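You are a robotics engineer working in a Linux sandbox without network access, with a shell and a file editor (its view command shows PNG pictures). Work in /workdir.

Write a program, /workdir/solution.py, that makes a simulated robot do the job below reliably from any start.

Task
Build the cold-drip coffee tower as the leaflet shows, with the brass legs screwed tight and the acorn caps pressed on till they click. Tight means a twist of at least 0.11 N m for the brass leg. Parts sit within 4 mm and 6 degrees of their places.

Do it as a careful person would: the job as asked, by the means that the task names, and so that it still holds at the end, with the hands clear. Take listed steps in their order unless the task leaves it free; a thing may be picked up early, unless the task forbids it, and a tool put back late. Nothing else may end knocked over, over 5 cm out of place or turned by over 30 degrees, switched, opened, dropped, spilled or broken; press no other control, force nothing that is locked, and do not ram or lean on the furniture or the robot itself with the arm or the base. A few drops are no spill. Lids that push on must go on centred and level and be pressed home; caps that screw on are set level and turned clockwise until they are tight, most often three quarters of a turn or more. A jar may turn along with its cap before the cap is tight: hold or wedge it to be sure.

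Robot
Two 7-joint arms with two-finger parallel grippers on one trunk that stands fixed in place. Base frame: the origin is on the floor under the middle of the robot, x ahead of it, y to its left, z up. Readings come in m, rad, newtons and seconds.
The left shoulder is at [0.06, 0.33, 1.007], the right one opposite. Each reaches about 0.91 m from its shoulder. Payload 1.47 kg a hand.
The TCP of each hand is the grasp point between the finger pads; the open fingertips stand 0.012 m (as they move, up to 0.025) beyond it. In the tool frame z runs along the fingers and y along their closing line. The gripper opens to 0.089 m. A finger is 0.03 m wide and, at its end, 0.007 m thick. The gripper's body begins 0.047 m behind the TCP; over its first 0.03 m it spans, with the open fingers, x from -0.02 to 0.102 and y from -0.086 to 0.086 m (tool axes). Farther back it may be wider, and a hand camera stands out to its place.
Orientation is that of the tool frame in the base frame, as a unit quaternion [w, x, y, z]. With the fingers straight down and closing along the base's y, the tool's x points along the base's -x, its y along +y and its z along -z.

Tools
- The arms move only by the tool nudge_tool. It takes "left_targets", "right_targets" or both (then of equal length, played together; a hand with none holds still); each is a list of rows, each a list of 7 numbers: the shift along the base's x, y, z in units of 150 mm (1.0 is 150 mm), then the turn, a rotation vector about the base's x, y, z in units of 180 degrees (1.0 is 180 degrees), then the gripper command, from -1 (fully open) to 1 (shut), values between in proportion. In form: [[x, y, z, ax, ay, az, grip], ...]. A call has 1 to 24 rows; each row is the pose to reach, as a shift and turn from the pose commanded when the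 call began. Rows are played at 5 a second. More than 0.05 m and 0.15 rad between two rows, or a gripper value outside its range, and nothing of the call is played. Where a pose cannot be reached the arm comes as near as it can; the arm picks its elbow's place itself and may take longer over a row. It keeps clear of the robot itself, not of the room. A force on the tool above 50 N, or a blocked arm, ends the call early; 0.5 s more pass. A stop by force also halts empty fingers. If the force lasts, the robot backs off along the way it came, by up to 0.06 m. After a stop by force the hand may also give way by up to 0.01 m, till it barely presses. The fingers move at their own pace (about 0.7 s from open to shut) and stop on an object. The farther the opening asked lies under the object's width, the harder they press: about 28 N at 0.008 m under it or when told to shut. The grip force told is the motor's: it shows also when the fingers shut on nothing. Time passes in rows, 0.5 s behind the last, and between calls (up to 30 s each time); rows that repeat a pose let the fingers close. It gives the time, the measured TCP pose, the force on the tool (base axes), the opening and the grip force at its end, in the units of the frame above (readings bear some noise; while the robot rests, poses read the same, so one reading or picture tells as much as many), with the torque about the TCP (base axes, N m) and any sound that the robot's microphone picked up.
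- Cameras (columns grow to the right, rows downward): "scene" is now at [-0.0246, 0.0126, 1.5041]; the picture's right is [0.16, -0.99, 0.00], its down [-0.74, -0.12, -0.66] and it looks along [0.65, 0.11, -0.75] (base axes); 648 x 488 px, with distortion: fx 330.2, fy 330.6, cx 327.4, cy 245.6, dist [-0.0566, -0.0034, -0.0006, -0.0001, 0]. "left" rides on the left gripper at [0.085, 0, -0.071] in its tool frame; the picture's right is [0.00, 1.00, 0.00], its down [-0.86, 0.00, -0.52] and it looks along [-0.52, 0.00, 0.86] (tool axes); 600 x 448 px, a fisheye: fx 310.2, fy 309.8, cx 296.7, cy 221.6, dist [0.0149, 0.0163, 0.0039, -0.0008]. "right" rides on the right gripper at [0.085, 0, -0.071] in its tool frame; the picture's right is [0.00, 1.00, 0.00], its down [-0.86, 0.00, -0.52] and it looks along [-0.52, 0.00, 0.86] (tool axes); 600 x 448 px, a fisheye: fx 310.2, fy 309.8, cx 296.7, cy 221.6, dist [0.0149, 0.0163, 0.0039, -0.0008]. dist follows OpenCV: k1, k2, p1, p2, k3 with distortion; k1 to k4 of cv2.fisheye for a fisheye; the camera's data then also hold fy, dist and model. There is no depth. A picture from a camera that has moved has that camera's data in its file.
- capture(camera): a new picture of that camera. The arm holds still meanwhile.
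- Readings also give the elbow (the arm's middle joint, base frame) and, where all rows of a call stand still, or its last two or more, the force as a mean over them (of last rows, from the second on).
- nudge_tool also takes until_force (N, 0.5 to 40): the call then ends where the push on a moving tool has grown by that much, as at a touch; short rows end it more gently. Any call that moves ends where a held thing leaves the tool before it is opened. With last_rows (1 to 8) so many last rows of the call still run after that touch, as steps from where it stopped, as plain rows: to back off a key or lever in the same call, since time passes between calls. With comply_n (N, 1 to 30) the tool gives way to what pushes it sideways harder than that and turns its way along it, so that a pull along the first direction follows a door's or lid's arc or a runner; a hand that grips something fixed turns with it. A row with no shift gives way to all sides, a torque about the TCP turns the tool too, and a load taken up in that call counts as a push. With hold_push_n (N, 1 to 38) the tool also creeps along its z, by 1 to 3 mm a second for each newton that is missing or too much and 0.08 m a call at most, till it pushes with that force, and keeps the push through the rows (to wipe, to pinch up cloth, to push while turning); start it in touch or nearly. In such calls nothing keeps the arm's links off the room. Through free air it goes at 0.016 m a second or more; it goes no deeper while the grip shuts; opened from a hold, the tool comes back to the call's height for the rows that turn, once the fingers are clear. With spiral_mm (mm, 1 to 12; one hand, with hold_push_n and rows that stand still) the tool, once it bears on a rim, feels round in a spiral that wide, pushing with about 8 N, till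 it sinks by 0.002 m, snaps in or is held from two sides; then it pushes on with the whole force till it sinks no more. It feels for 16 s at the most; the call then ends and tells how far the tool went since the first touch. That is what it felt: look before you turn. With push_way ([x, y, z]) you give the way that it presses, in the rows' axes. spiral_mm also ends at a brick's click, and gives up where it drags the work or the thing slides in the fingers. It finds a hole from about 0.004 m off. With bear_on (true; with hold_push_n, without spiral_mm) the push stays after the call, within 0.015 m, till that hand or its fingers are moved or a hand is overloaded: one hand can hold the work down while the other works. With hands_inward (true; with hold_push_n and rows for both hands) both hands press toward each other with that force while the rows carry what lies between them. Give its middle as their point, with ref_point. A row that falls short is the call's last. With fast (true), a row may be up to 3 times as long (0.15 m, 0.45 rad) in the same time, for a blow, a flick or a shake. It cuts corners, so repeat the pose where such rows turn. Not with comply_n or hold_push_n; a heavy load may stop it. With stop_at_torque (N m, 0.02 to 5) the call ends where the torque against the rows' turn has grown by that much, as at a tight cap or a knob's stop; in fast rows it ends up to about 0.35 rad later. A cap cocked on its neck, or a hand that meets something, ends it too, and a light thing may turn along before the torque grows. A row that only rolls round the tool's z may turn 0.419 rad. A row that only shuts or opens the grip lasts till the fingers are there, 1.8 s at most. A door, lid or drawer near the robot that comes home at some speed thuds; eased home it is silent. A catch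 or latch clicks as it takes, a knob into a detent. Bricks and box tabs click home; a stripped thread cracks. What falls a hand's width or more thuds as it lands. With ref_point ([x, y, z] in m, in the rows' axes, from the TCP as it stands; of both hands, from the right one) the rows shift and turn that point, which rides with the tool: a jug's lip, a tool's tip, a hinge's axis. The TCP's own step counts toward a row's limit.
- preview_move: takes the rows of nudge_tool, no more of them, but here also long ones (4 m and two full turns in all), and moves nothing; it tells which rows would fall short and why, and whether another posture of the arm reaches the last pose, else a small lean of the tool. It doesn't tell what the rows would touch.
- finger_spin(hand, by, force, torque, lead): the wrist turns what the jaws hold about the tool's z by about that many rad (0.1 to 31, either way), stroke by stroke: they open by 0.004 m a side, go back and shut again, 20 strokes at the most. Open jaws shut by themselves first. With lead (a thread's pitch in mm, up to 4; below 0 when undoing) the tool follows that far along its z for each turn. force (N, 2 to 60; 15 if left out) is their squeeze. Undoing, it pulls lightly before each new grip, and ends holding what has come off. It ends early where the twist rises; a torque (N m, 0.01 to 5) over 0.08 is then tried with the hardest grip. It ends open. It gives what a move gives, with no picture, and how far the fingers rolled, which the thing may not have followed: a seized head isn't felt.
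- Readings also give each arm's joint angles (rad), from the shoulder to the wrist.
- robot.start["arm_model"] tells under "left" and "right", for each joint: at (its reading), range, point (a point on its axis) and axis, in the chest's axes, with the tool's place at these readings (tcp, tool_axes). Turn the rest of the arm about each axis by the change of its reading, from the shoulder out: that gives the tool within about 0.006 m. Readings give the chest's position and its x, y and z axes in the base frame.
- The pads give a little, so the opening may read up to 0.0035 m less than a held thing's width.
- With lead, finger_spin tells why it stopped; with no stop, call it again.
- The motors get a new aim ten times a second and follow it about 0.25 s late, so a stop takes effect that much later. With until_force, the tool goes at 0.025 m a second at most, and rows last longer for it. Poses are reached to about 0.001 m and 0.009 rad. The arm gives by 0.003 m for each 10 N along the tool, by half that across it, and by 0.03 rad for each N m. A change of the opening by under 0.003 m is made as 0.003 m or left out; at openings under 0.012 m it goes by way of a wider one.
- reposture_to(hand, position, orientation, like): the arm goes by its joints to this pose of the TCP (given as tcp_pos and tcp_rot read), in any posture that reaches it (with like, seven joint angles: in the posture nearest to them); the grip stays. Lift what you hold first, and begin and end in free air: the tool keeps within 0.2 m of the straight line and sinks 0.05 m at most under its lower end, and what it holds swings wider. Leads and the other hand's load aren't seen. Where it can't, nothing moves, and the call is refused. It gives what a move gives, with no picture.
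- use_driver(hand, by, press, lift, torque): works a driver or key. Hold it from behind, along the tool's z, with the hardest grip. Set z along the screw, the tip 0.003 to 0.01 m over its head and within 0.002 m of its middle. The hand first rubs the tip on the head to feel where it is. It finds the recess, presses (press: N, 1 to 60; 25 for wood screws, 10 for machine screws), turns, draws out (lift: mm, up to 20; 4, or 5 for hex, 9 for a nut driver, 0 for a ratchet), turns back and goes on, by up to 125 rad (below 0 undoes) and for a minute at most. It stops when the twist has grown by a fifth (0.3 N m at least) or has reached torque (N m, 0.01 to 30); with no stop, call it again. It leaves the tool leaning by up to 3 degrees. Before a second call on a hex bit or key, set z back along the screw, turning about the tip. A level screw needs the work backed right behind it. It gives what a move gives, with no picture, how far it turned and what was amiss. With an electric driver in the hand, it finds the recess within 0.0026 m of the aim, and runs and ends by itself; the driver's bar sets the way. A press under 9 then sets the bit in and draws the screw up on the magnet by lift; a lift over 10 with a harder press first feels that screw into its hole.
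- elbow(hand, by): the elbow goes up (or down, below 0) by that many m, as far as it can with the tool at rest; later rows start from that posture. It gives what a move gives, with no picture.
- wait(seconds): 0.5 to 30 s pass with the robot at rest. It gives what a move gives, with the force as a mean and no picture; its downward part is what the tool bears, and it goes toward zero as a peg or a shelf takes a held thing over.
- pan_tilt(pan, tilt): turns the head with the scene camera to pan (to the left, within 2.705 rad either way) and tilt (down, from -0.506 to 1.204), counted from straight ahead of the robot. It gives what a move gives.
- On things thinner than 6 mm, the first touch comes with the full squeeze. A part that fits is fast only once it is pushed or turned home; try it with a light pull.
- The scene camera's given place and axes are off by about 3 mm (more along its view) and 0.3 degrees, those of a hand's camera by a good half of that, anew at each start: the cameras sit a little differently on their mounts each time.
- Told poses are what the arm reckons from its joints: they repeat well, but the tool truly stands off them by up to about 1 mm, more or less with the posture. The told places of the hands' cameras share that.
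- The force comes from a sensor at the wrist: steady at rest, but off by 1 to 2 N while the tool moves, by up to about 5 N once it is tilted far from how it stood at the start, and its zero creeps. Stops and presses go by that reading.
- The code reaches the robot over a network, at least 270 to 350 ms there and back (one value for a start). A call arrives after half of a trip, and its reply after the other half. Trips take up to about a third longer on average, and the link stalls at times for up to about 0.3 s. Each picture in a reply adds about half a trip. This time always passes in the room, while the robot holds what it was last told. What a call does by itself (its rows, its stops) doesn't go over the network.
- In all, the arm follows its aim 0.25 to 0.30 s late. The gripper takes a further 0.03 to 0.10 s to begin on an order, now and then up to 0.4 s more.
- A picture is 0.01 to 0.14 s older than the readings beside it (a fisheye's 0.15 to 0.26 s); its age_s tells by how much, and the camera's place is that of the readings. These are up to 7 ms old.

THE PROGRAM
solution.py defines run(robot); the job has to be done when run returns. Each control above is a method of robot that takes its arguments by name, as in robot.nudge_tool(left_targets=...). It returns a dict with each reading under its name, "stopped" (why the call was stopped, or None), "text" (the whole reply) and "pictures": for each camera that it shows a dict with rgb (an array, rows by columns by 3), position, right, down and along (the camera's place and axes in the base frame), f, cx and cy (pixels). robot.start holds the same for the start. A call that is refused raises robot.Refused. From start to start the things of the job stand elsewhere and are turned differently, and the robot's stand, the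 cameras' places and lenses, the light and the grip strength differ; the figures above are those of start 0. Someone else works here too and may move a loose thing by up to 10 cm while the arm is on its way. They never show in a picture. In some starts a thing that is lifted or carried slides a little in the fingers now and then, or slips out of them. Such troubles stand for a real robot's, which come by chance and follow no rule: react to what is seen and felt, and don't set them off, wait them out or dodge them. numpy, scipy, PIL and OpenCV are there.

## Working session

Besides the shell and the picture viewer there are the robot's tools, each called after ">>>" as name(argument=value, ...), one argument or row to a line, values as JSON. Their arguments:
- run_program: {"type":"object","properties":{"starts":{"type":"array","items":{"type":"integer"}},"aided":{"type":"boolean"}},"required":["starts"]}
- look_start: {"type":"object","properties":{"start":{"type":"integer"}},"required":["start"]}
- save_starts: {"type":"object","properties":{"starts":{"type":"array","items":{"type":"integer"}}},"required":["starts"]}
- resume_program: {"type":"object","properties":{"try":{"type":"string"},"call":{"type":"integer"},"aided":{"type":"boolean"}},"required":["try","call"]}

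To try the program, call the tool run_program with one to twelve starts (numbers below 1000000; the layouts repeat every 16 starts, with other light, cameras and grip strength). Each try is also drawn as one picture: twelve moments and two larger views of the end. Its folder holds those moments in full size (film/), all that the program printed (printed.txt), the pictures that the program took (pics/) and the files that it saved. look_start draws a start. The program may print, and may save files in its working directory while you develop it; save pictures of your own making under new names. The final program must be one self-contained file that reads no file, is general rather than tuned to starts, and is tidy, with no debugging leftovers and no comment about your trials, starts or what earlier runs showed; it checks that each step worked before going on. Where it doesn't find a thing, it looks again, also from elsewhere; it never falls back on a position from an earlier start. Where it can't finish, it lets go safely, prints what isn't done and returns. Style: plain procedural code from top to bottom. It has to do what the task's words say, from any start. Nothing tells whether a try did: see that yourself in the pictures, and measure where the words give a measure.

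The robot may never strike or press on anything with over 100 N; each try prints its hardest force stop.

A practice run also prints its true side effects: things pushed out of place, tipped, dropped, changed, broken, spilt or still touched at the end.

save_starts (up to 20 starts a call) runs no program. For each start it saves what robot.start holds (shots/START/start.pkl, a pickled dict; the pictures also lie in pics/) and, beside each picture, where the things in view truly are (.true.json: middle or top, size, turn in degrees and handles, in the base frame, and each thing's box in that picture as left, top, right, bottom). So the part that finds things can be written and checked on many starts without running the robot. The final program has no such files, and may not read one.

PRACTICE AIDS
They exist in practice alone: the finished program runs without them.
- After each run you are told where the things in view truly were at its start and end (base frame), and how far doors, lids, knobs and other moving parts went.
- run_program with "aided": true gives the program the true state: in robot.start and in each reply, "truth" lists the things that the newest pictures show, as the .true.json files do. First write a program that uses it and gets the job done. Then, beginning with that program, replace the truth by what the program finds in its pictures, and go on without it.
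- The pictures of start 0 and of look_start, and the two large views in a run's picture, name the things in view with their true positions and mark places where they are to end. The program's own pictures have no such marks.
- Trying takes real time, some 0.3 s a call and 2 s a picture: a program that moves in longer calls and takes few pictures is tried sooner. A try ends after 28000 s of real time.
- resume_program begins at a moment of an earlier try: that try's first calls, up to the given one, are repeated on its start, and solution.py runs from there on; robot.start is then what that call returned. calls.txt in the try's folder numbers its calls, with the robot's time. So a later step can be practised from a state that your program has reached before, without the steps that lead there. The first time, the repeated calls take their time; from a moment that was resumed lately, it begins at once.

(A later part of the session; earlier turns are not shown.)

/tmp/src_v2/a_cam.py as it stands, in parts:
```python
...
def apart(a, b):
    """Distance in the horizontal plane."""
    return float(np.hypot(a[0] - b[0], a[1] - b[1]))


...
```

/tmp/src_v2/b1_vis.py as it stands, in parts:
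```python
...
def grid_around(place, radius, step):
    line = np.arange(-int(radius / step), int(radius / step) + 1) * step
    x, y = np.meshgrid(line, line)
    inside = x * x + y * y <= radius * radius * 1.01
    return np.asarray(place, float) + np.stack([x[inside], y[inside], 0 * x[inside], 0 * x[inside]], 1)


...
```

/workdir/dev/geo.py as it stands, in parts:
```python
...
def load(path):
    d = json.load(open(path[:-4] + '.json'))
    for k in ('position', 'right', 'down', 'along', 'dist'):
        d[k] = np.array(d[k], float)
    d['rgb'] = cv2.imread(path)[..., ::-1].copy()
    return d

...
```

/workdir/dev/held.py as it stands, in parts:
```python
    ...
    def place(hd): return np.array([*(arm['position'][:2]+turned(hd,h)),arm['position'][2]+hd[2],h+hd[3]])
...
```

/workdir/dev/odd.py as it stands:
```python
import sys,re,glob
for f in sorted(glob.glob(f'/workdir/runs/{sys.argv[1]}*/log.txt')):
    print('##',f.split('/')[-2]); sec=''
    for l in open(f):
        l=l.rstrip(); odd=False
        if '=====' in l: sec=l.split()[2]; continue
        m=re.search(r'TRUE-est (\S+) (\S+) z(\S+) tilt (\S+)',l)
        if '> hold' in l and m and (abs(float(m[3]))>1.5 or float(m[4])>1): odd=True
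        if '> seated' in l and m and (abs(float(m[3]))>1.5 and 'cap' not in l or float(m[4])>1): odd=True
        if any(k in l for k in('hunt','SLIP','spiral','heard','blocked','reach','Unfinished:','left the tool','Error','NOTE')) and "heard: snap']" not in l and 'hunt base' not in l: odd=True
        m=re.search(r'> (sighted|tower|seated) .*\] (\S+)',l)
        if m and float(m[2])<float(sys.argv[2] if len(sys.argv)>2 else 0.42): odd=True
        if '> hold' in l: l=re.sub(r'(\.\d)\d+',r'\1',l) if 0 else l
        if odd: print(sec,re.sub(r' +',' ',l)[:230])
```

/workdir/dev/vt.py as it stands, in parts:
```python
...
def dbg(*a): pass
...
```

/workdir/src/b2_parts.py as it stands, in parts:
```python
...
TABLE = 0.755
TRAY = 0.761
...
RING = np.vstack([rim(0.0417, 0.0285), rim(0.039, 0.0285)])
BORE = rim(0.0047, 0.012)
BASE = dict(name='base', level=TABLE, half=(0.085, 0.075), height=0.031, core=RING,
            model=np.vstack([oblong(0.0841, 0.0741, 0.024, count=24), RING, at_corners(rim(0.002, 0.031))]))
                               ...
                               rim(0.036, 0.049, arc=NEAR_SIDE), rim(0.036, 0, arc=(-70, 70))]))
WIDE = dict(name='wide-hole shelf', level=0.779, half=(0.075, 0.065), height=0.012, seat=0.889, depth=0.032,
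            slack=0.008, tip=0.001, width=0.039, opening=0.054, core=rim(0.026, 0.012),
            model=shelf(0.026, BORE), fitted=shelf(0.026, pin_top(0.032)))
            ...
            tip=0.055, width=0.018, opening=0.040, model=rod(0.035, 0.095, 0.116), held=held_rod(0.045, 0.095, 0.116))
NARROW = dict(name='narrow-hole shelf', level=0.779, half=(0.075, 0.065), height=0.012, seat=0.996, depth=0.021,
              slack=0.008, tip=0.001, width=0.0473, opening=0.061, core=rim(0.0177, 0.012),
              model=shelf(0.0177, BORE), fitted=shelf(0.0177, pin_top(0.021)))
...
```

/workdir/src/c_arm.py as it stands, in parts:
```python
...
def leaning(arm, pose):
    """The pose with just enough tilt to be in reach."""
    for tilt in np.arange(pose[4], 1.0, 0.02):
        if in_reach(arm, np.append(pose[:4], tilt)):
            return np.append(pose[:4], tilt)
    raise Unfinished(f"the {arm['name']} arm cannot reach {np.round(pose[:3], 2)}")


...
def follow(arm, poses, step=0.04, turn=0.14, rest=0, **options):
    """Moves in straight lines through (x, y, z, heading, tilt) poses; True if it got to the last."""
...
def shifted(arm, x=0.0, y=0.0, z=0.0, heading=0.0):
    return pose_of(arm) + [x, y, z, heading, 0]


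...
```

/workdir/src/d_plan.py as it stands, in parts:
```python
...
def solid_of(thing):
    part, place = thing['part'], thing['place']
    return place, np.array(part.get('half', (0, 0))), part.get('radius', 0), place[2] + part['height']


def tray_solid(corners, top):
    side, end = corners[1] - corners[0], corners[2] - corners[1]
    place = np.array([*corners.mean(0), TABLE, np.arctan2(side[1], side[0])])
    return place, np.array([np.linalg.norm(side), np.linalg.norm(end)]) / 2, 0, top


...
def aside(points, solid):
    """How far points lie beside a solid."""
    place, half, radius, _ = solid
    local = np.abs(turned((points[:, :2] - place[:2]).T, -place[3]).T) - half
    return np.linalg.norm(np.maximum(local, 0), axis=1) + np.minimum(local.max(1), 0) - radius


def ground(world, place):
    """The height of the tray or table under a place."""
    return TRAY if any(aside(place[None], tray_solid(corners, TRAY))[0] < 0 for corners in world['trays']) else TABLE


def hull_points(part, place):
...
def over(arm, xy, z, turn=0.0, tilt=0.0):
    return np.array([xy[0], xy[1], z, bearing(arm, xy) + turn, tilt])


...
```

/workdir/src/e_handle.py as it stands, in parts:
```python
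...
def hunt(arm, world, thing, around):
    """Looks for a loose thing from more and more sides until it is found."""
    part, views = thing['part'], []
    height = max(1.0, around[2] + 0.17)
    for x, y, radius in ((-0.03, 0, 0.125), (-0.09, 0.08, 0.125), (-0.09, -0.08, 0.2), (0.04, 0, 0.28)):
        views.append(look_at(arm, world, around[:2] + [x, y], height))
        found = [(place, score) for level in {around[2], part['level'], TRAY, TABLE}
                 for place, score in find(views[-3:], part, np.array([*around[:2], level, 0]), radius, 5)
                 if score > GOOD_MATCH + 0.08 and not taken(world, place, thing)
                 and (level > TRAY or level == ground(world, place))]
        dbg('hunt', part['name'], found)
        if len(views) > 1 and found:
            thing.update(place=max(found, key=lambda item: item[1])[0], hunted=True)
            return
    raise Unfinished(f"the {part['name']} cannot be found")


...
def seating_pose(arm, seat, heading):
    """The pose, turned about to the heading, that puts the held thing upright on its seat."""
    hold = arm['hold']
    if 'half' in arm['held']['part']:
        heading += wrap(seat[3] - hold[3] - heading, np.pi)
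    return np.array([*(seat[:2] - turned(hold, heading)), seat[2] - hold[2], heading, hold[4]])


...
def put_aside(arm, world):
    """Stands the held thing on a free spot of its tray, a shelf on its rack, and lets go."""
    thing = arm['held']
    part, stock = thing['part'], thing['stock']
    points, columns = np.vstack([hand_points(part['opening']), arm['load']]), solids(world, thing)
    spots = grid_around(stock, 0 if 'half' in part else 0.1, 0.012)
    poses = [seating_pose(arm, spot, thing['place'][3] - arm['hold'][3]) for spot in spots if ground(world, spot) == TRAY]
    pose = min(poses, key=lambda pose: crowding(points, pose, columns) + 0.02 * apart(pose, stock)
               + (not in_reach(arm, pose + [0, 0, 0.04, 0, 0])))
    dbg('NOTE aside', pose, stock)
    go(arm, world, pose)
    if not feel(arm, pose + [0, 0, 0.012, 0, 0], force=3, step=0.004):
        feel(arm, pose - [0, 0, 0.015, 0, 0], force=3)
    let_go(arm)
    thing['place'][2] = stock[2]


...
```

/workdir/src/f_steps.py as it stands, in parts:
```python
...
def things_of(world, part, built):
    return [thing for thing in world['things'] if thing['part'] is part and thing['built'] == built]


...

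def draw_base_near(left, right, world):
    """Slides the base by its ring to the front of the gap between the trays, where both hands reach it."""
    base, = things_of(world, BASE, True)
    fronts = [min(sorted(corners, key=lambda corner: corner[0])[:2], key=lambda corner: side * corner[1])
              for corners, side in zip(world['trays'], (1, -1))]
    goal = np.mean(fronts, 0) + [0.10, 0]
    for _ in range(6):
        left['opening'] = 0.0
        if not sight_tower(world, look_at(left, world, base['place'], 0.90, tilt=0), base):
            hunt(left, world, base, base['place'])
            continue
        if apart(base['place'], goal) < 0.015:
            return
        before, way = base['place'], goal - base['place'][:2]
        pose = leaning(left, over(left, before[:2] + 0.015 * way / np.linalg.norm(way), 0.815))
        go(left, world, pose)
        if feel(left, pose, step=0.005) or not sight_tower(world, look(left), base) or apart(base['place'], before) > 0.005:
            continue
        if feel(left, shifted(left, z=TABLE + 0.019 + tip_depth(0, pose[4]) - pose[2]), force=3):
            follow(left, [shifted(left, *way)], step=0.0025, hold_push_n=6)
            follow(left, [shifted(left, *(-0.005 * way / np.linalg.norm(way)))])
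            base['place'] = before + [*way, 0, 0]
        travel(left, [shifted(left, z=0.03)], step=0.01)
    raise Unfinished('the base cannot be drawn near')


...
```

View /workdir/v/a.png

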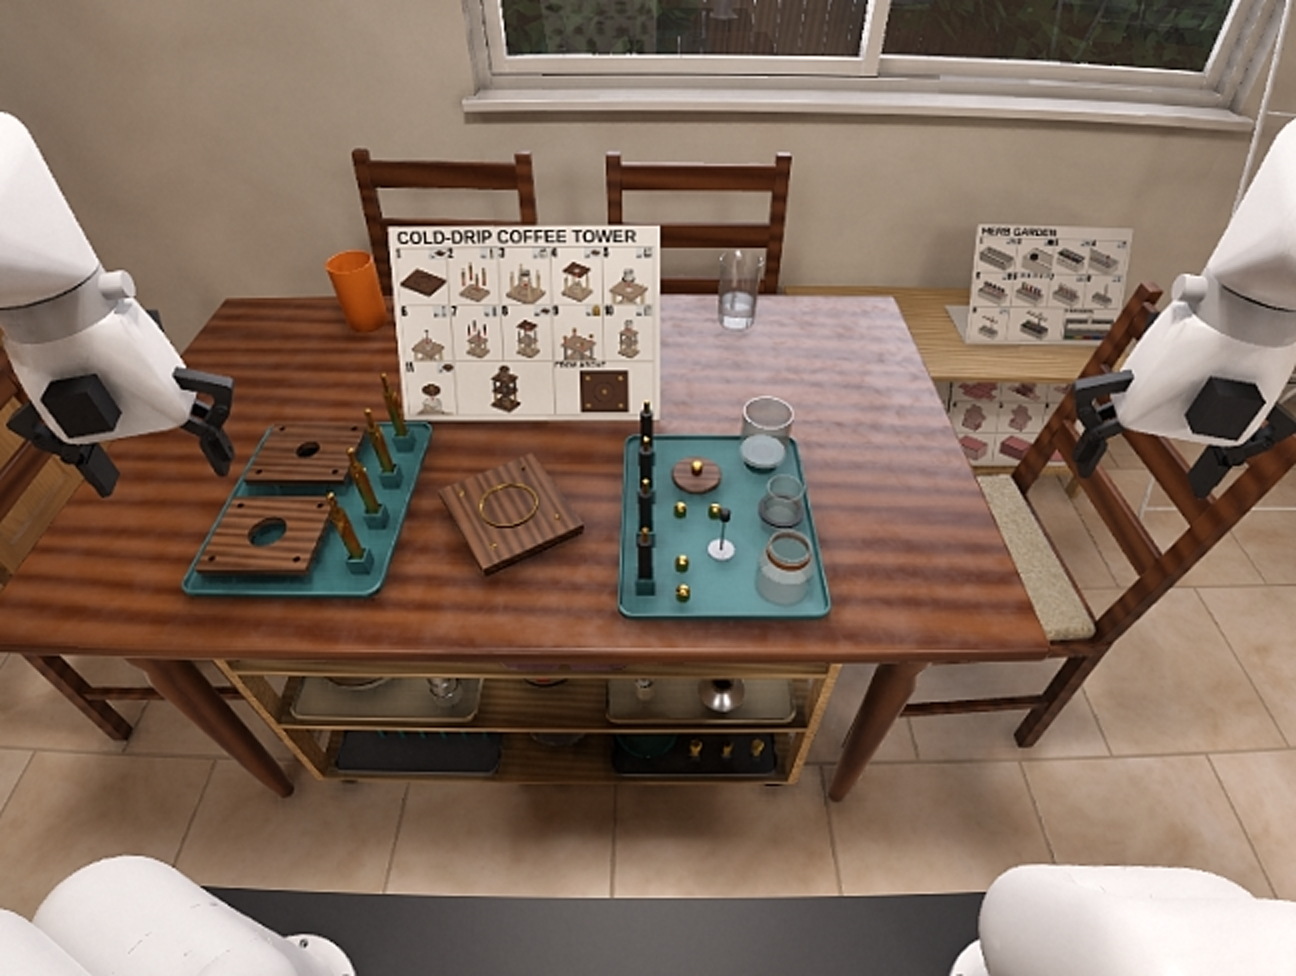

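```bash
cd /workdir && cp -r src /tmp/src_v3 && python3 - <<'E'
import re
def sub(f,a,b):
    s=open(f).read(); assert s.count(a)==1,(f,a,s.count(a)); open(f,'w').write(s.replace(a,b))
sub('src/d_plan.py','''def ground(world, place):
    """The height of the tray or table under a place."""
    return TRAY if any(aside(place[None], tray_solid(corners, TRAY))[0] < 0 for corners in world['trays']) else TABLE
''','''def beside_trays(world, points):
    """How far the nearest of the points lies from the trays; below zero inside one."""
    return min(aside(np.atleast_2d(points), tray_solid(corners, TRAY)).min() for corners in world['trays'])


def decks(world):
    """The built plates, as solids that end at the face on which a thing could stand."""
    return [(*solid_of(thing)[:3], thing['place'][2] + thing['part']['deck'])
            for thing in world['things'] if thing['built'] and 'deck' in thing['part']]


def has_footing(world, place):
    """Whether the table, a tray or a plate of the tower lies right under a place."""
    if place[2] in (TABLE, TRAY):
        return beside_trays(world, place) > -0.035 if place[2] == TABLE else beside_trays(world, place) < 0.01
    return any(place[2] == deck[3] and aside(place[None], deck)[0] < 0 for deck in decks(world))
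''')
sub('src/b2_parts.py',"half=(0.085, 0.075), height=0.031, core=RING,","half=(0.085, 0.075), height=0.031, deck=0.024, core=RING,")
sub('src/b2_parts.py',"half=(0.075, 0.065), height=0.012, seat=0.889, depth=0.032,\n            slack","half=(0.075, 0.065), height=0.012, deck=0.012, seat=0.889,\n            depth=0.032, slack")
sub('src/b2_parts.py',"half=(0.075, 0.065), height=0.012, seat=0.996, depth=0.021,\n              slack","half=(0.075, 0.065), height=0.012, deck=0.012, seat=0.996,\n              depth=0.021, slack")
sub('src/e_handle.py','''    height = max(1.0, around[2] + 0.17)
''','''    height = max(1.0, around[2] + 0.17)
    expected = {around[2], part['level']} - {TRAY, TABLE}
    levels = {TRAY, TABLE, *expected, *(deck[3] for deck in decks(world) if apart(deck[0], around) < 0.15)}
''')
sub('src/e_handle.py','''        found = [(place, score) for level in {around[2], part['level'], TRAY, TABLE}
''','''        found = [(place, score) for level in levels
''')
sub('src/e_handle.py',"and (level > TRAY or level == ground(world, place))]","and (level in expected or has_footing(world, place))]")
sub('src/e_handle.py','''    poses = [seating_pose(arm, spot, thing['place'][3] - arm['hold'][3]) for spot in spots if ground(world, spot) == TRAY]
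''','''    spots = [stock] + [spot for spot in spots if beside_trays(world, spot) < -0.035 - part.get('radius', 0)]
    poses = [seating_pose(arm, spot, thing['place'][3] - arm['hold'][3]) for spot in spots]
''')
sub('src/f_steps.py','''def draw_base_near(left, right, world):
    """Slides the base by its ring to the front of the gap between the trays, where both hands reach it."""
    base, = things_of(world, BASE, True)
    fronts = [min(sorted(corners, key=lambda corner: corner[0])[:2], key=lambda corner: side * corner[1])
              for corners, side in zip(world['trays'], (1, -1))]
    goal = np.mean(fronts, 0) + [0.10, 0]
''','''def working_place(left, right, world, base):
    """A place for the base at the front of the gap between the trays, where both hands reach it."""
    front = np.mean([min(sorted(corners, key=lambda corner: corner[0])[:2], key=lambda corner: side * corner[1])
                     for corners, side in zip(world['trays'], (1, -1))], 0)
    middle = np.array([front[0] + 0.1, front[1], *base['place'][2:]])

    def cost(place):
        stretch = max(apart(place, left['shoulder']) - 0.61, apart(place, right['shoulder']) - 0.65, 0)
        return apart(place, middle) + 5 * stretch + 50 * max(0, 0.025 - beside_trays(world, hull_points(BASE, place)))

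    return min((place for place in grid_around(middle, 0.06, 0.005) if place[0] > front[0] + 0.072), key=cost)[:2]


def draw_base_near(left, right, world):
    """Slides the base by its ring to its working place."""
    base, = things_of(world, BASE, True)
    goal = working_place(left, right, world, base)
    dbg('goal', goal)
''')
sub('src/f_steps.py','''        pose = leaning(left, over(left, before[:2] + 0.015 * way / np.linalg.norm(way), 0.815))
''','''        along = way / np.linalg.norm(way)
        pose = leaning(left, over(left, before[:2] + 0.015 * along, 0.815))
''')
sub('src/f_steps.py','''            follow(left, [shifted(left, *way)], step=0.0025, hold_push_n=6)
            follow(left, [shifted(left, *(-0.005 * way / np.linalg.norm(way)))])
''','''            follow(left, [shifted(left, *(way + 0.009 * along))], step=0.0025, hold_push_n=6)
            follow(left, [shifted(left, *(-0.005 * along))])
''')
E
cat > /tmp/t21.py <<'E'
exec(open('/workdir/dev/vt.py').read())
L={'shoulder':np.array([0.06,0.33,1.007])};R={'shoulder':np.array([0.06,-0.33,1.007])}
for f in sorted(glob.glob('/workdir/runs/0[12][49012]*/saves.pkl')):
    S=pickle.load(open(f,'rb'))
    if 'draw_base_near' in S:
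        w=pickle.loads(S['draw_base_near']['world']); b=w['things'][0]
        t=time.time(); g=working_place(L,R,w,b)
        print(f.split('/')[-2],b['place'],g,'way %.3f dL %.3f dR %.3f clear %.3f'%(apart(g,b['place']),apart(g,L['shoulder']),apart(g,R['shoulder']),beside_trays(w,hull_points(BASE,np.r_[g,b['place'][2:]]))),'%.2fs'%(time.time()-t))
E
python3 /tmp/t21.py; grep -n "ground(" src/*.py; python3 dev/build.py
```

```text
014_start3 [0.6569 0.0812 0.755  3.0334] [0.5532 0.0759] way 0.104 dL 0.555 dR 0.639 clear 0.059 0.06s
019_start16 [0.6305 0.1046 0.755  1.1528] [0.4951 0.0979] way 0.136 dL 0.493 dR 0.610 clear 0.074 0.06s
019_start17 [0.7168 0.0631 0.755  1.3863] [0.6    0.0383] way 0.119 dL 0.614 dR 0.654 clear 0.070 0.06s
019_start18 [0.7034 0.1369 0.755  1.9048] [0.5648 0.1346] way 0.139 dL 0.541 dR 0.686 clear 0.029 0.06s
019_start20 [0.7025 0.0699 0.755  0.1964] [0.5938 0.0481] way 0.111 dL 0.604 dR 0.654 clear 0.048 0.06s
019_start21 [0.6335 0.1121 0.755  0.5859] [0.5354 0.1137] way 0.098 dL 0.522 dR 0.650 clear 0.056 0.06s
019_start22 [ 0.6643 -0.0006  0.755   2.2105] [ 0.5195 -0.0016] way 0.145 dL 0.567 dR 0.565 clear 0.066 0.06s
019_start23 [0.5965 0.1061 0.755  0.5875] [0.5442 0.1012] way 0.053 dL 0.535 dR 0.648 clear 0.056 0.06s
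019_start29 [0.6505 0.203  0.755  0.5549] [0.573 0.186] way 0.079 dL 0.533 dR 0.728 clear 0.029 0.06s
020_start17 [0.7168 0.0633 0.755  1.3886] [0.6    0.0383] way 0.119 dL 0.614 dR 0.654 clear 0.070 0.06s
020_start20 [0.7025 0.0697 0.755  0.1955] [0.5938 0.0481] way 0.111 dL 0.604 dR 0.654 clear 0.048 0.06s
020_start24 [0.7111 0.0784 0.755  0.4509] [0.5987 0.0406] way 0.119 dL 0.612 dR 0.654 clear 0.067 0.06s
020_start29 [0.6506 0.2031 0.755  0.556 ] [0.573 0.186] way 0.079 dL 0.533 dR 0.728 clear 0.029 0.06s
021_start17 [0.7169 0.0631 0.755  1.3882] [0.6    0.0383] way 0.119 dL 0.614 dR 0.654 clear 0.070 0.06s
021_start29 [0.6505 0.2032 0.755  0.5549] [0.573 0.186] way 0.079 dL 0.533 dR 0.728 clear 0.029 0.06s
```

>>> run_program(
  starts=[45,34,33,36,40,43],
  aided=true,
)

```text
start 45: the program ran to its end; ended at 1462 s after 578 calls; force stops 0; side effects: none; picture: runs/022_start45/film.png
truly, at the start (base frame, m): coffee tower base middle [0.652, 0.204, 0.77], turned -148.0 degrees; wide-hole shelf middle [0.593, 0.526, 0.785], turned -90.0 degrees; narrow-hole shelf middle [0.757, 0.526, 0.785], turned -90.0 degrees; black post middle [0.525, 0.01, 0.819], turned -90.0 degrees; black post middle [0.605, 0.01, 0.819], turned -90.0 degrees; black post middle [0.685, 0.01, 0.819], turned -90.0 degrees; black post middle [0.765, 0.01, 0.819], turned -90.0 degrees; cold brew carafe middle [0.53, -0.168, 0.801], turned -90.0 degrees; grounds cup middle [0.64, -0.178, 0.795], turned -90.0 degrees; stem filter middle [0.585, -0.092, 0.802], turned -90.0 degrees; drip tank middle [0.76, -0.165, 0.811], turned -90.0 degrees; drip tank lid middle [0.723, -0.064, 0.777], turned -90.0 degrees; brass leg middle [0.555, 0.39, 0.832], turned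 -90.0 degrees; brass leg middle [0.635, 0.39, 0.832], turned -90.0 degrees; brass leg middle [0.715, 0.39, 0.832], turned -90.0 degrees; brass leg middle [0.795, 0.39, 0.832], turned -90.0 degrees
truly, at the end (base frame, m): coffee tower base middle [0.571, 0.174, 0.77], turned -145.0 degrees; wide-hole shelf middle [0.572, 0.174, 0.895], turned -145.0 degrees; narrow-hole shelf middle [0.571, 0.175, 1.002], turned -144.0 degrees; black post middle [0.552, 0.101, 0.959], turned -86.0 degrees; black post middle [0.496, 0.18, 0.959], turned -73.0 degrees; black post middle [0.647, 0.169, 0.959], turned -78.0 degrees; black post middle [0.591, 0.247, 0.959], turned -68.0 degrees; cold brew carafe middle [0.571, 0.175, 0.819], turned -69.0 degrees; grounds cup middle [0.571, 0.174, 0.913], turned -60.0 degrees; stem filter middle [0.57, 0.175, 0.924], turned -65.0 degrees; drip tank middle [0.572, 0.176, 1.034], turned -58.0 degrees; drip tank lid middle [0.571, 0.176, 1.093], turned -66.0 degrees; brass leg middle [0.646, 0.169, 0.85], turned -103.0 degrees; brass leg middle [0.551, 0.102, 0.85], turned -122.0 degrees; brass leg middle [0.591, 0.247, 0.85], turned -95.0 degrees; brass leg middle [0.496, 0.18, 0.85], turned -108.0 degrees
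The tower is built.

start 34: the program ran to its end; ended at 2084 s after 797 calls; force stops 0; side effects: none; picture: runs/022_start34/film.png
truly, at the start (base frame, m): coffee tower base middle [0.702, 0.135, 0.77], turned 109.0 degrees; wide-hole shelf middle [0.552, 0.441, 0.785], turned -83.0 degrees; narrow-hole shelf middle [0.715, 0.462, 0.785], turned -83.0 degrees; black post middle [0.529, -0.04, 0.819], turned -92.0 degrees; black post middle [0.609, -0.042, 0.819], turned -92.0 degrees; black post middle [0.689, -0.044, 0.819], turned -92.0 degrees; black post middle [0.769, -0.047, 0.819], turned -92.0 degrees; cold brew carafe middle [0.528, -0.218, 0.801], turned -92.0 degrees; grounds cup middle [0.638, -0.231, 0.795], turned -92.0 degrees; stem filter middle [0.586, -0.143, 0.802], turned -92.0 degrees; drip tank middle [0.758, -0.222, 0.811], turned -92.0 degrees; drip tank lid middle [0.725, -0.12, 0.777], turned -92.0 degrees; brass leg middle [0.532, 0.301, 0.832], turned -83.0 degrees; brass leg middle [0.611, 0.311, 0.832], turned -83.0 degrees; brass leg middle [0.691, 0.322, 0.832], turned -83.0 degrees; brass leg middle [0.77, 0.332, 0.832], turned -83.0 degrees
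truly, at the end (base frame, m): coffee tower base middle [0.552, 0.121, 0.77], turned 113.0 degrees; wide-hole shelf middle [0.552, 0.121, 0.895], turned 113.0 degrees; narrow-hole shelf middle [0.552, 0.121, 1.002], turned 113.0 degrees; black post middle [0.531, 0.049, 0.959], turned -5.0 degrees; black post middle [0.485, 0.156, 0.959], turned -52.0 degrees; black post middle [0.619, 0.086, 0.959], turned -86.0 degrees; black post middle [0.573, 0.193, 0.959], turned -78.0 degrees; cold brew carafe middle [0.552, 0.122, 0.819], turned 8.0 degrees; grounds cup middle [0.552, 0.122, 0.913], turned -59.0 degrees; stem filter middle [0.551, 0.121, 0.924], turned -67.0 degrees; drip tank middle [0.758, -0.222, 0.811], turned -92.0 degrees; drip tank lid middle [0.725, -0.12, 0.777], turned -92.0 degrees; brass leg middle [0.619, 0.086, 0.85], turned -100.0 degrees; brass leg middle [0.53, 0.049, 0.85], turned -108.0 degrees; brass leg middle [0.573, 0.193, 0.85], turned -90.0 degrees; brass leg middle [0.485, 0.156, 0.85], turned -102.0 degrees
Stopped: the acorn cap could not be fitted.
Not done: press caps, set tank, set lid

start 33: the program ran to its end; ended at 1575 s after 598 calls; force stops 0; side effects: none; picture: runs/022_start33/film.png
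truly, at the start (base frame, m): coffee tower base middle [0.716, 0.062, 0.77], turned 80.0 degrees; wide-hole shelf middle [0.613, 0.387, 0.785], turned -82.0 degrees; narrow-hole shelf middle [0.776, 0.408, 0.785], turned -82.0 degrees; black post middle [0.56, -0.18, 0.819], turned -81.0 degrees; black post middle [0.639, -0.168, 0.819], turned -81.0 degrees; black post middle [0.718, -0.156, 0.819], turned -81.0 degrees; black post middle [0.797, -0.144, 0.819], turned -81.0 degrees; cold brew carafe middle [0.591, -0.355, 0.801], turned -81.0 degrees; grounds cup middle [0.702, -0.349, 0.795], turned -81.0 degrees; stem filter middle [0.691, -0.257, 0.802], turned -101.0 degrees; drip tank middle [0.818, -0.318, 0.811], turned -81.0 degrees; drip tank lid middle [0.767, -0.224, 0.777], turned -81.0 degrees; brass leg middle [0.594, 0.247, 0.832], turned -82.0 degrees; brass leg middle [0.673, 0.257, 0.832], turned -82.0 degrees; brass leg middle [0.752, 0.268, 0.832], turned -82.0 degrees; brass leg middle [0.832, 0.278, 0.832], turned -82.0 degrees
truly, at the end (base frame, m): coffee tower base middle [0.604, 0.042, 0.77], turned 79.0 degrees; wide-hole shelf middle [0.605, 0.042, 0.895], turned -101.0 degrees; narrow-hole shelf middle [0.605, 0.042, 1.002], turned -101.0 degrees; black post middle [0.546, -0.005, 0.959], turned -64.0 degrees; black post middle [0.64, -0.024, 0.959], turned -70.0 degrees; black post middle [0.569, 0.109, 0.959], turned -67.0 degrees; black post middle [0.663, 0.09, 0.959], turned -64.0 degrees; cold brew carafe middle [0.605, 0.042, 0.819], turned 2.0 degrees; grounds cup middle [0.606, 0.042, 0.913], turned -45.0 degrees; stem filter middle [0.605, 0.042, 0.924], turned -73.0 degrees; drip tank middle [0.605, 0.043, 1.034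], turned -48.0 degrees; drip tank lid middle [0.605, 0.043, 1.093], turned -56.0 degrees; brass leg middle [0.64, -0.024, 0.85], turned -105.0 degrees; brass leg middle [0.663, 0.09, 0.85], turned -96.0 degrees; brass leg middle [0.546, -0.005, 0.85], turned -110.0 degrees; brass leg middle [0.569, 0.109, 0.85], turned -100.0 degrees
The tower is built.

start 36: the program ran to its end; ended at 1451 s after 570 calls; force stops 0; side effects: none; picture: runs/022_start36/film.png
truly, at the start (base frame, m): coffee tower base middle [0.702, 0.07, 0.77], turned 11.0 degrees; wide-hole shelf middle [0.611, 0.45, 0.785], turned -92.0 degrees; narrow-hole shelf middle [0.775, 0.443, 0.785], turned -92.0 degrees; black post middle [0.574, -0.12, 0.819], turned -86.0 degrees; black post middle [0.654, -0.114, 0.819], turned -86.0 degrees; black post middle [0.734, -0.108, 0.819], turned -86.0 degrees; black post middle [0.814, -0.103, 0.819], turned -86.0 degrees; cold brew carafe middle [0.592, -0.297, 0.801], turned -86.0 degrees; grounds cup middle [0.702, -0.299, 0.795], turned -86.0 degrees; stem filter middle [0.641, -0.217, 0.802], turned -86.0 degrees; drip tank middle [0.821, -0.278, 0.811], turned -86.0 degrees; drip tank lid middle [0.777, -0.18, 0.777], turned -86.0 degrees; brass leg middle [0.567, 0.316, 0.832], turned -92.0 degrees; brass leg middle [0.647, 0.312, 0.832], turned -92.0 degrees; brass leg middle [0.727, 0.309, 0.832], turned -92.0 degrees; brass leg middle [0.807, 0.306, 0.832], turned -92.0 degrees
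truly, at the end (base frame, m): coffee tower base middle [0.598, 0.049, 0.77], turned 10.0 degrees; wide-hole shelf middle [0.598, 0.049, 0.895], turned -170.0 degrees; narrow-hole shelf middle [0.599, 0.049, 1.002], turned -170.0 degrees; black post middle [0.55, -0.009, 0.959], turned -75.0 degrees; black post middle [0.533, 0.086, 0.959], turned -53.0 degrees; black post middle [0.664, 0.012, 0.959], turned -75.0 degrees; black post middle [0.647, 0.107, 0.959], turned -68.0 degrees; cold brew carafe middle [0.599, 0.049, 0.819], turned -77.0 degrees; grounds cup middle [0.598, 0.048, 0.913], turned -53.0 degrees; stem filter middle [0.598, 0.049, 0.924], turned -62.0 degrees; drip tank middle [0.598, 0.05, 1.034], turned -55.0 degrees; drip tank lid middle [0.598, 0.05, 1.093], turned -64.0 degrees; brass leg middle [0.664, 0.012, 0.85], turned -113.0 degrees; brass leg middle [0.647, 0.107, 0.85], turned -104.0 degrees; brass leg middle [0.55, -0.008, 0.85], turned -122.0 degrees; brass leg middle [0.533, 0.086, 0.85], turned -111.0 degrees
The tower is built.

start 40: the program ran to its end; ended at 2155 s after 804 calls; force stops 0; side effects: none; picture: runs/022_start40/film.png
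truly, at the start (base frame, m): coffee tower base middle [0.71, 0.077, 0.77], turned 26.0 degrees; wide-hole shelf middle [0.605, 0.396, 0.785], turned -84.0 degrees; narrow-hole shelf middle [0.768, 0.413, 0.785], turned -84.0 degrees; black post middle [0.567, -0.158, 0.819], turned -87.0 degrees; black post middle [0.647, -0.153, 0.819], turned -87.0 degrees; black post middle [0.727, -0.148, 0.819], turned -87.0 degrees; black post middle [0.807, -0.144, 0.819], turned -87.0 degrees; cold brew carafe middle [0.583, -0.335, 0.801], turned -87.0 degrees; grounds cup middle [0.693, -0.339, 0.795], turned -87.0 degrees; stem filter middle [0.665, -0.255, 0.802], turned -128.0 degrees; drip tank middle [0.812, -0.319, 0.811], turned -87.0 degrees; drip tank lid middle [0.769, -0.22, 0.777], turned -87.0 degrees; brass leg middle [0.581, 0.257, 0.832], turned -84.0 degrees; brass leg middle [0.66, 0.265, 0.832], turned -84.0 degrees; brass leg middle [0.74, 0.273, 0.832], turned -84.0 degrees; brass leg middle [0.819, 0.281, 0.832], turned -84.0 degrees
truly, at the end (base frame, m): coffee tower base middle [0.604, 0.044, 0.77], turned 26.0 degrees; wide-hole shelf middle [0.604, 0.044, 0.895], turned 26.0 degrees; narrow-hole shelf middle [0.605, 0.044, 1.002], turned -154.0 degrees; black post middle [0.574, -0.025, 0.959], turned -73.0 degrees; black post middle [0.532, 0.061, 0.959], turned -75.0 degrees; black post middle [0.678, 0.026, 0.959], turned -82.0 degrees; black post middle [0.635, 0.112, 0.959], turned -73.0 degrees; cold brew carafe middle [0.604, 0.044, 0.819], turned -63.0 degrees; grounds cup middle [0.604, 0.044, 0.913], turned -40.0 degrees; stem filter middle [0.604, 0.044, 0.924], turned -101.0 degrees; drip tank middle [0.812, -0.319, 0.811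], turned -87.0 degrees; drip tank lid middle [0.769, -0.22, 0.777], turned -87.0 degrees; brass leg middle [0.678, 0.026, 0.85], turned -100.0 degrees; brass leg middle [0.573, -0.025, 0.85], turned -109.0 degrees; brass leg middle [0.635, 0.113, 0.85], turned -98.0 degrees; brass leg middle [0.531, 0.061, 0.85], turned -107.0 degrees
Stopped: an acorn cap does not click.
Not done: press caps, set tank, set lid

start 43: the program ran to its end; ended at 1448 s after 550 calls; force stops 0; side effects: none; picture: runs/022_start43/film.png
truly, at the start (base frame, m): coffee tower base middle [0.662, 0.045, 0.77], turned 83.0 degrees; wide-hole shelf middle [0.585, 0.401, 0.785], turned -95.0 degrees; narrow-hole shelf middle [0.748, 0.386, 0.785], turned -95.0 degrees; black post middle [0.529, -0.175, 0.819], turned -85.0 degrees; black post middle [0.609, -0.168, 0.819], turned -85.0 degrees; black post middle [0.689, -0.161, 0.819], turned -85.0 degrees; black post middle [0.768, -0.154, 0.819], turned -85.0 degrees; cold brew carafe middle [0.55, -0.351, 0.801], turned -85.0 degrees; grounds cup middle [0.66, -0.352, 0.795], turned -85.0 degrees; stem filter middle [0.598, -0.271, 0.802], turned -85.0 degrees; drip tank middle [0.779, -0.328, 0.811], turned -85.0 degrees; drip tank lid middle [0.733, -0.231, 0.777], turned -85.0 degrees; brass leg middle [0.535, 0.269, 0.832], turned -95.0 degrees; brass leg middle [0.614, 0.262, 0.832], turned -95.0 degrees; brass leg middle [0.694, 0.254, 0.832], turned -95.0 degrees; brass leg middle [0.774, 0.247, 0.832], turned -95.0 degrees
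truly, at the end (base frame, m): coffee tower base middle [0.58, 0.05, 0.77], turned 83.0 degrees; wide-hole shelf middle [0.581, 0.051, 0.895], turned 83.0 degrees; narrow-hole shelf middle [0.581, 0.05, 1.002], turned 83.0 degrees; black post middle [0.526, -0.001, 0.959], turned -68.0 degrees; black post middle [0.621, -0.013, 0.959], turned -73.0 degrees; black post middle [0.54, 0.114, 0.959], turned -69.0 degrees; black post middle [0.635, 0.102, 0.959], turned -63.0 degrees; cold brew carafe middle [0.58, 0.05, 0.819], turned 0.0 degrees; grounds cup middle [0.581, 0.05, 0.913], turned -47.0 degrees; stem filter middle [0.581, 0.05, 0.924], turned -55.0 degrees; drip tank middle [0.582, 0.051, 1.034], turned -49.0 degrees; drip tank lid middle [0.582, 0.051, 1.093], turned -57.0 degrees; brass leg middle [0.621, -0.013, 0.85], turned -114.0 degrees; brass leg middle [0.635, 0.102, 0.85], turned -107.0 degrees; brass leg middle [0.525, -0.001, 0.85], turned -123.0 degrees; brass leg middle [0.54, 0.114, 0.85], turned -108.0 degrees
The tower is built.
```

```bash
cd /workdir && python3 dev/odd.py 022 | cut -c1-210 | head -90
```

```text
## 022_start33
set_cup  > hold grounds cup [-0. -0. 0.6 0. -5.7] 0.759 [ -0.1 -0.1 0.6 0. -11.3] 0.7474 TRUE-est 0.5 0.7 z-2.0 tilt 1
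set_filter  > hold stem filter [ 0.4 -0.3 0.2 0. -0.5] 0.7684 [ 0.9 -0.4 0.7 0. 2.7] 0.7677 TRUE-est 1.1 0.6 z-0.9 tilt 2
cap4  > NOTE slid
cap4  > NOTE pushed [0. 0.5 4.8]
cap4  402 1190.5 r 662.6 89.2 1040.4 F[-0.7, -0.9, 7.0] Tz-0.01 gap16.8 J6,7 [1.0, 0.1] {'hold_push_n': 8, 'spiral_mm': 4} ['the right tool went since the first touch: [0.0005, 0.0004, -0.0001]']
cap4  > after spiral [-0.2 0.5 4.7]
cap4  > NOTE not home
cap4  > NOTE pushed [0.6 0.3 5. ]
cap4  416 1229.9 r 663.1 88.8 1040.3 F[-1.2, -0.7, 7.1] Tz-0.02 gap16.8 J6,7 [1.0, 0.1] {'hold_push_n': 8, 'spiral_mm': 4} ['the right tool went since the first touch: [0.0011, 0.0005, -0.0001]']
cap4  > after spiral [1.3 0.1 4.7]
cap4  > NOTE not home
cap4  > NOTE aside [ 0.6813 -0.2561 0.7872 -0.2102 0.3952] [ 0.6947 -0.2086 0.761 0. ]
## 022_start34
leg2  > hold brass leg [ 0.5 0. -0.4 0. -1.2] 0.1905 [ 0.9 -0. -18.1 0. 2.3] 0.6168 TRUE-est -1.6 0.4 z-19.5 tilt 0
leg2  > NOTE slid
leg2  > NOTE set back
leg2  > SLIPPED
leg2  > hunt brass leg [(array([0.6907, 0.3218, 0.761 , 0. ]), 0.7445176353773086), (array([0.69 , 0.3217, 0.755 , 0. ]), 0.7286034024130211)]
leg2  > hunt brass leg [(array([0.6906, 0.3219, 0.761 , 0. ]), 0.7461099606566621), (array([0.691 , 0.3207, 0.755 , 0. ]), 0.6161582548447961)]
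set_carafe  196 792.8 r 529.0 -218.3 886.5 F[0.3, -0.8, 0.1] Tz-0.02 gap0.0 J6,7 [0.9, 0.0] row 7 (right hand): the held thing left the tool
set_carafe  > SLIPPED
set_carafe  > hunt carafe []
set_carafe  > hunt carafe [(array([ 0.5299, -0.2172, 0.761 , 0. ]), 0.5673011334171526)]
set_carafe  > hold carafe [-1.2 -0.2 -0. 0. -2.2] 0.6037 [ 0.2 -0.1 3.1 0. 4.4] 0.7617 TRUE-est 0.6 1.0 z2.4 tilt 0
lay_wide_shelf  > hold wide-hole shelf [ 0.3 0.2 -0.6 0.7 1.1] 0.214 [ 1.7 -0.1 -2.5 -5.6 4.6] 0.7931 TRUE-est 0.8 -0.1 z-3.3 tilt 1 yaw -0.2
lay_wide_shelf  > NOTE slid
set_filter  > hold stem filter [ 0.7 -0.1 -0.3 0. 0.2] 0.6826 [ 0.8 -0.1 -0.2 0. 1.8] 0.6828 TRUE-est -0.5 0.6 z-1.8 tilt 1
ost2  > hold black post [ 0.4 -0.1 0.6 0. -4.6] 0.5981 [ 0.4 -0.1 0.6 0. -5.8] 0.6006 TRUE-est -0.5 0.7 z-0.4 tilt 2
lay_narrow_shelf  > hold narrow-hole shelf [-0.4 -0.4 0.6 -3.2 -0.5] 0.7751 [-0.8 -0.4 0.7 2.5 -3.5] 0.7956 TRUE-est -0.9 0.1 z-1.7 tilt 0 yaw 0.6
cap4  > NOTE slid
cap4  > NOTE pushed [-0.1 0.4 5. ]
cap4  428 1255.9 r 574.3 192.3 1041.0 F[-0.1, -0.6, 8.0] Tz0.04 gap17.9 J6,7 [1.1, 0.1] {'hold_push_n': 8, 'spiral_mm': 4} ['the right tool went since the first touch: [0.0005, 0.0006, -0.0001]']
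cap4  > after spiral [0.6 0.1 4.9]
cap4  > NOTE not home
cap4  > NOTE pushed [0.4 0.7 5.1]
cap4  442 1295.5 r 574.2 194.1 1040.7 F[0.2, -1.7, 7.3] Tz0.04 gap17.6 J6,7 [1.1, 0.1] {'hold_push_n': 8, 'spiral_mm': 4} ['the right tool went since the first touch: [0.0004, 0.0006, -0.0001]']
cap4  > after spiral [1.4 1.4 4.7]
cap4  > NOTE not home
cap4  > NOTE aside [ 0.6512 -0.1533 0.7876 0.2908 0.3898] [ 0.6525 -0.1531 0.761 0. ]
cap4  > NOTE slid
cap4  > NOTE pushed [-0.3 -0. 5.3]
cap4  470 1369.5 r 573.2 193.1 1040.7 F[0.9, -1.3, 6.7] Tz0.07 gap17.6 J6,7 [1.0, 0.1] {'hold_push_n': 8, 'spiral_mm': 4} ['the right tool went since the first touch: [0.0003, 0.0001, -0.0003]']
cap4  > after spiral [0.6 0.8 4.9]
cap4  > NOTE not home
cap4  > NOTE pushed [0.2 0.1 5.1]
cap4  484 1409.2 r 574.1 192.8 1040.1 F[-0.2, -1.1, 7.6] Tz0.04 gap16.8 J6,7 [1.0, 0.1] {'hold_push_n': 8, 'spiral_mm': 4} ['the right tool went since the first touch: [0.0004, 0.0008, -0.0007]']
cap4  > after spiral [1.7 1.2 4.6]
cap4  > NOTE not home
cap4  > NOTE aside [ 0.6511 -0.1534 0.7872 0.289 0.3894] [ 0.6525 -0.1531 0.761 0. ]
cap4  > NOTE slid
cap4  > NOTE pushed [-0.3 0.1 5.2]
cap4  512 1483.4 r 573.3 191.8 1040.4 F[0.5, -0.5, 6.7] Tz0.05 gap16.8 J6,7 [1.0, 0.1] {'hold_push_n': 8, 'spiral_mm': 4} ['the right tool went since the first touch: [0.0005, -0.0002, 0.0]']
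cap4  > after spiral [0.4 0.7 5.6]
cap4  > NOTE not home
cap4  > NOTE pushed [-0.1 -0.3 5.9]
cap4  526 1523.3 r 573.7 191.1 1040.4 F[0.2, -0.3, 7.7] Tz0.03 gap16.5 J6,7 [1.0, 0.1] {'hold_push_n': 8, 'spiral_mm': 4} ['the right tool went since the first touch: [0.0003, -0.0002, 0.0]']
cap4  > after spiral [1.1 0.1 5.9]
cap4  > NOTE not home
cap4  > NOTE aside [ 0.6506 -0.1535 0.7863 0.291 0.3887] [ 0.6525 -0.1531 0.761 0. ]
cap4  > NOTE slid
cap4  > NOTE pushed [0.3 0.2 5.3]
cap4  554 1597.8 r 574.2 190.5 1041.1 F[0.3, 0.4, 7.7] Tz0.03 gap16.5 J6,7 [1.0, 0.1] {'hold_push_n': 8, 'spiral_mm': 4} ['the right tool went since the first touch: [0.0005, -0.0003, -0.0001]']
cap4  > after spiral [0.5 0.9 4.8]
cap4  > NOTE not home
cap4  > NOTE pushed [0.5 1.3 5.2]
cap4  568 1637.8 r 573.0 188.4 1041.4 F[0.7, -0.1, 6.8] Tz0.04 gap16.5 J6,7 [1.0, 0.1] {'hold_push_n': 8, 'spiral_mm': 4} ['the right tool went since the first touch: [0.0001, -0.0008, -0.0001]']
cap4  > after spiral [ 0.2 -0.2 5.5]
cap4  > NOTE not home
cap4  > NOTE aside [ 0.6512 -0.1533 0.7877 0.2881 0.3904] [ 0.6525 -0.1531 0.761 0. ]
cap3  > NOTE slid
cap3  > NOTE pushed [1.1 0.4 5.8]
cap3  618 1751.0 r 619.3 86.1 1039.8 F[0.4, -0.9, 6.8] Tz0.02 gap16.8 J6,7 [1.2, 0.1] {'hold_push_n': 8, 'spiral_mm': 4} ['the right tool went since the first touch: [0.0008, 0.0002, -0.0001]']
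cap3  > after spiral [ 1.4 -0. 5.8]
cap3  > NOTE not home
cap3  > NOTE pushed [0.2 0.6 6. ]
cap3  632 1790.2 r 618.6 85.7 1039.7 F[0.7, -0.9, 7.0] Tz0.03 gap16.8 J6,7 [1.2, 0.1] {'hold_push_n': 8, 'spiral_mm': 4} ['the right tool went since the first touch: [0.001, 0.0001, -0.0001]']
cap3  > after spiral [1.2 1.3 5.8]
cap3  > NOTE not home
cap3  > NOTE aside [ 0.6199 -0.0932 0.7856 1.6043 0.2455] [ 0.6202 -0.0914 0.761 0. ]
cap3  > sighted acorn cap [ 2.2 -3.6 0. 0. ] 0.01964
cap3  > hunt acorn cap [(array([ 0.5767, -0.1266, 0.761 , 0. ]), 0.7184798922278807), (array([ 0.6088, -0.0417, 0.761 , 0. ]), 0.5142178189065129), (array([ 0.6081, -0.0413, 0.755 , 0. ]), 0.5143488845638409)]
cap3  > hunt acorn cap [(array([ 0.5758, -0.127 , 0.761 , 0. ]), 0.7955132909393754), (array([ 0.6096, -0.0419, 0.761 , 0. ]), 0.5152407490158896)]
cap1  704 1922.7 r 513.4 -86.6 829.1 F[0.8, -1.9, -0.7] Tz-0.01 gap0.0 J6,7 [0.8, -0.3] row 8 (right hand): the held thing left the tool
cap1  > SLIPPED
cap1  > hunt acorn cap [(array([ 0.5295, -0.1439, 0.761 , 0. ]), 0.6901342840707335)]
cap1  > hunt acorn cap [(array([ 0.5296, -0.1428, 0.761 , 0. ]), 0.644349925753698)]
cap1  > sighted acorn cap [0.7 0.3 0. 0. ] 0.3192
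cap1  > sighted acorn cap [ 0. -0.1 0. 0. ] 0.3189
cap1  > hunt acorn cap [(array([ 0.5274, -0.1447, 0.761 , 0. ]), 0.6083831679268576)]Exception ignored on flushing sys.stdout:
BrokenPipeError: [Errno 32] Broken pipe
```

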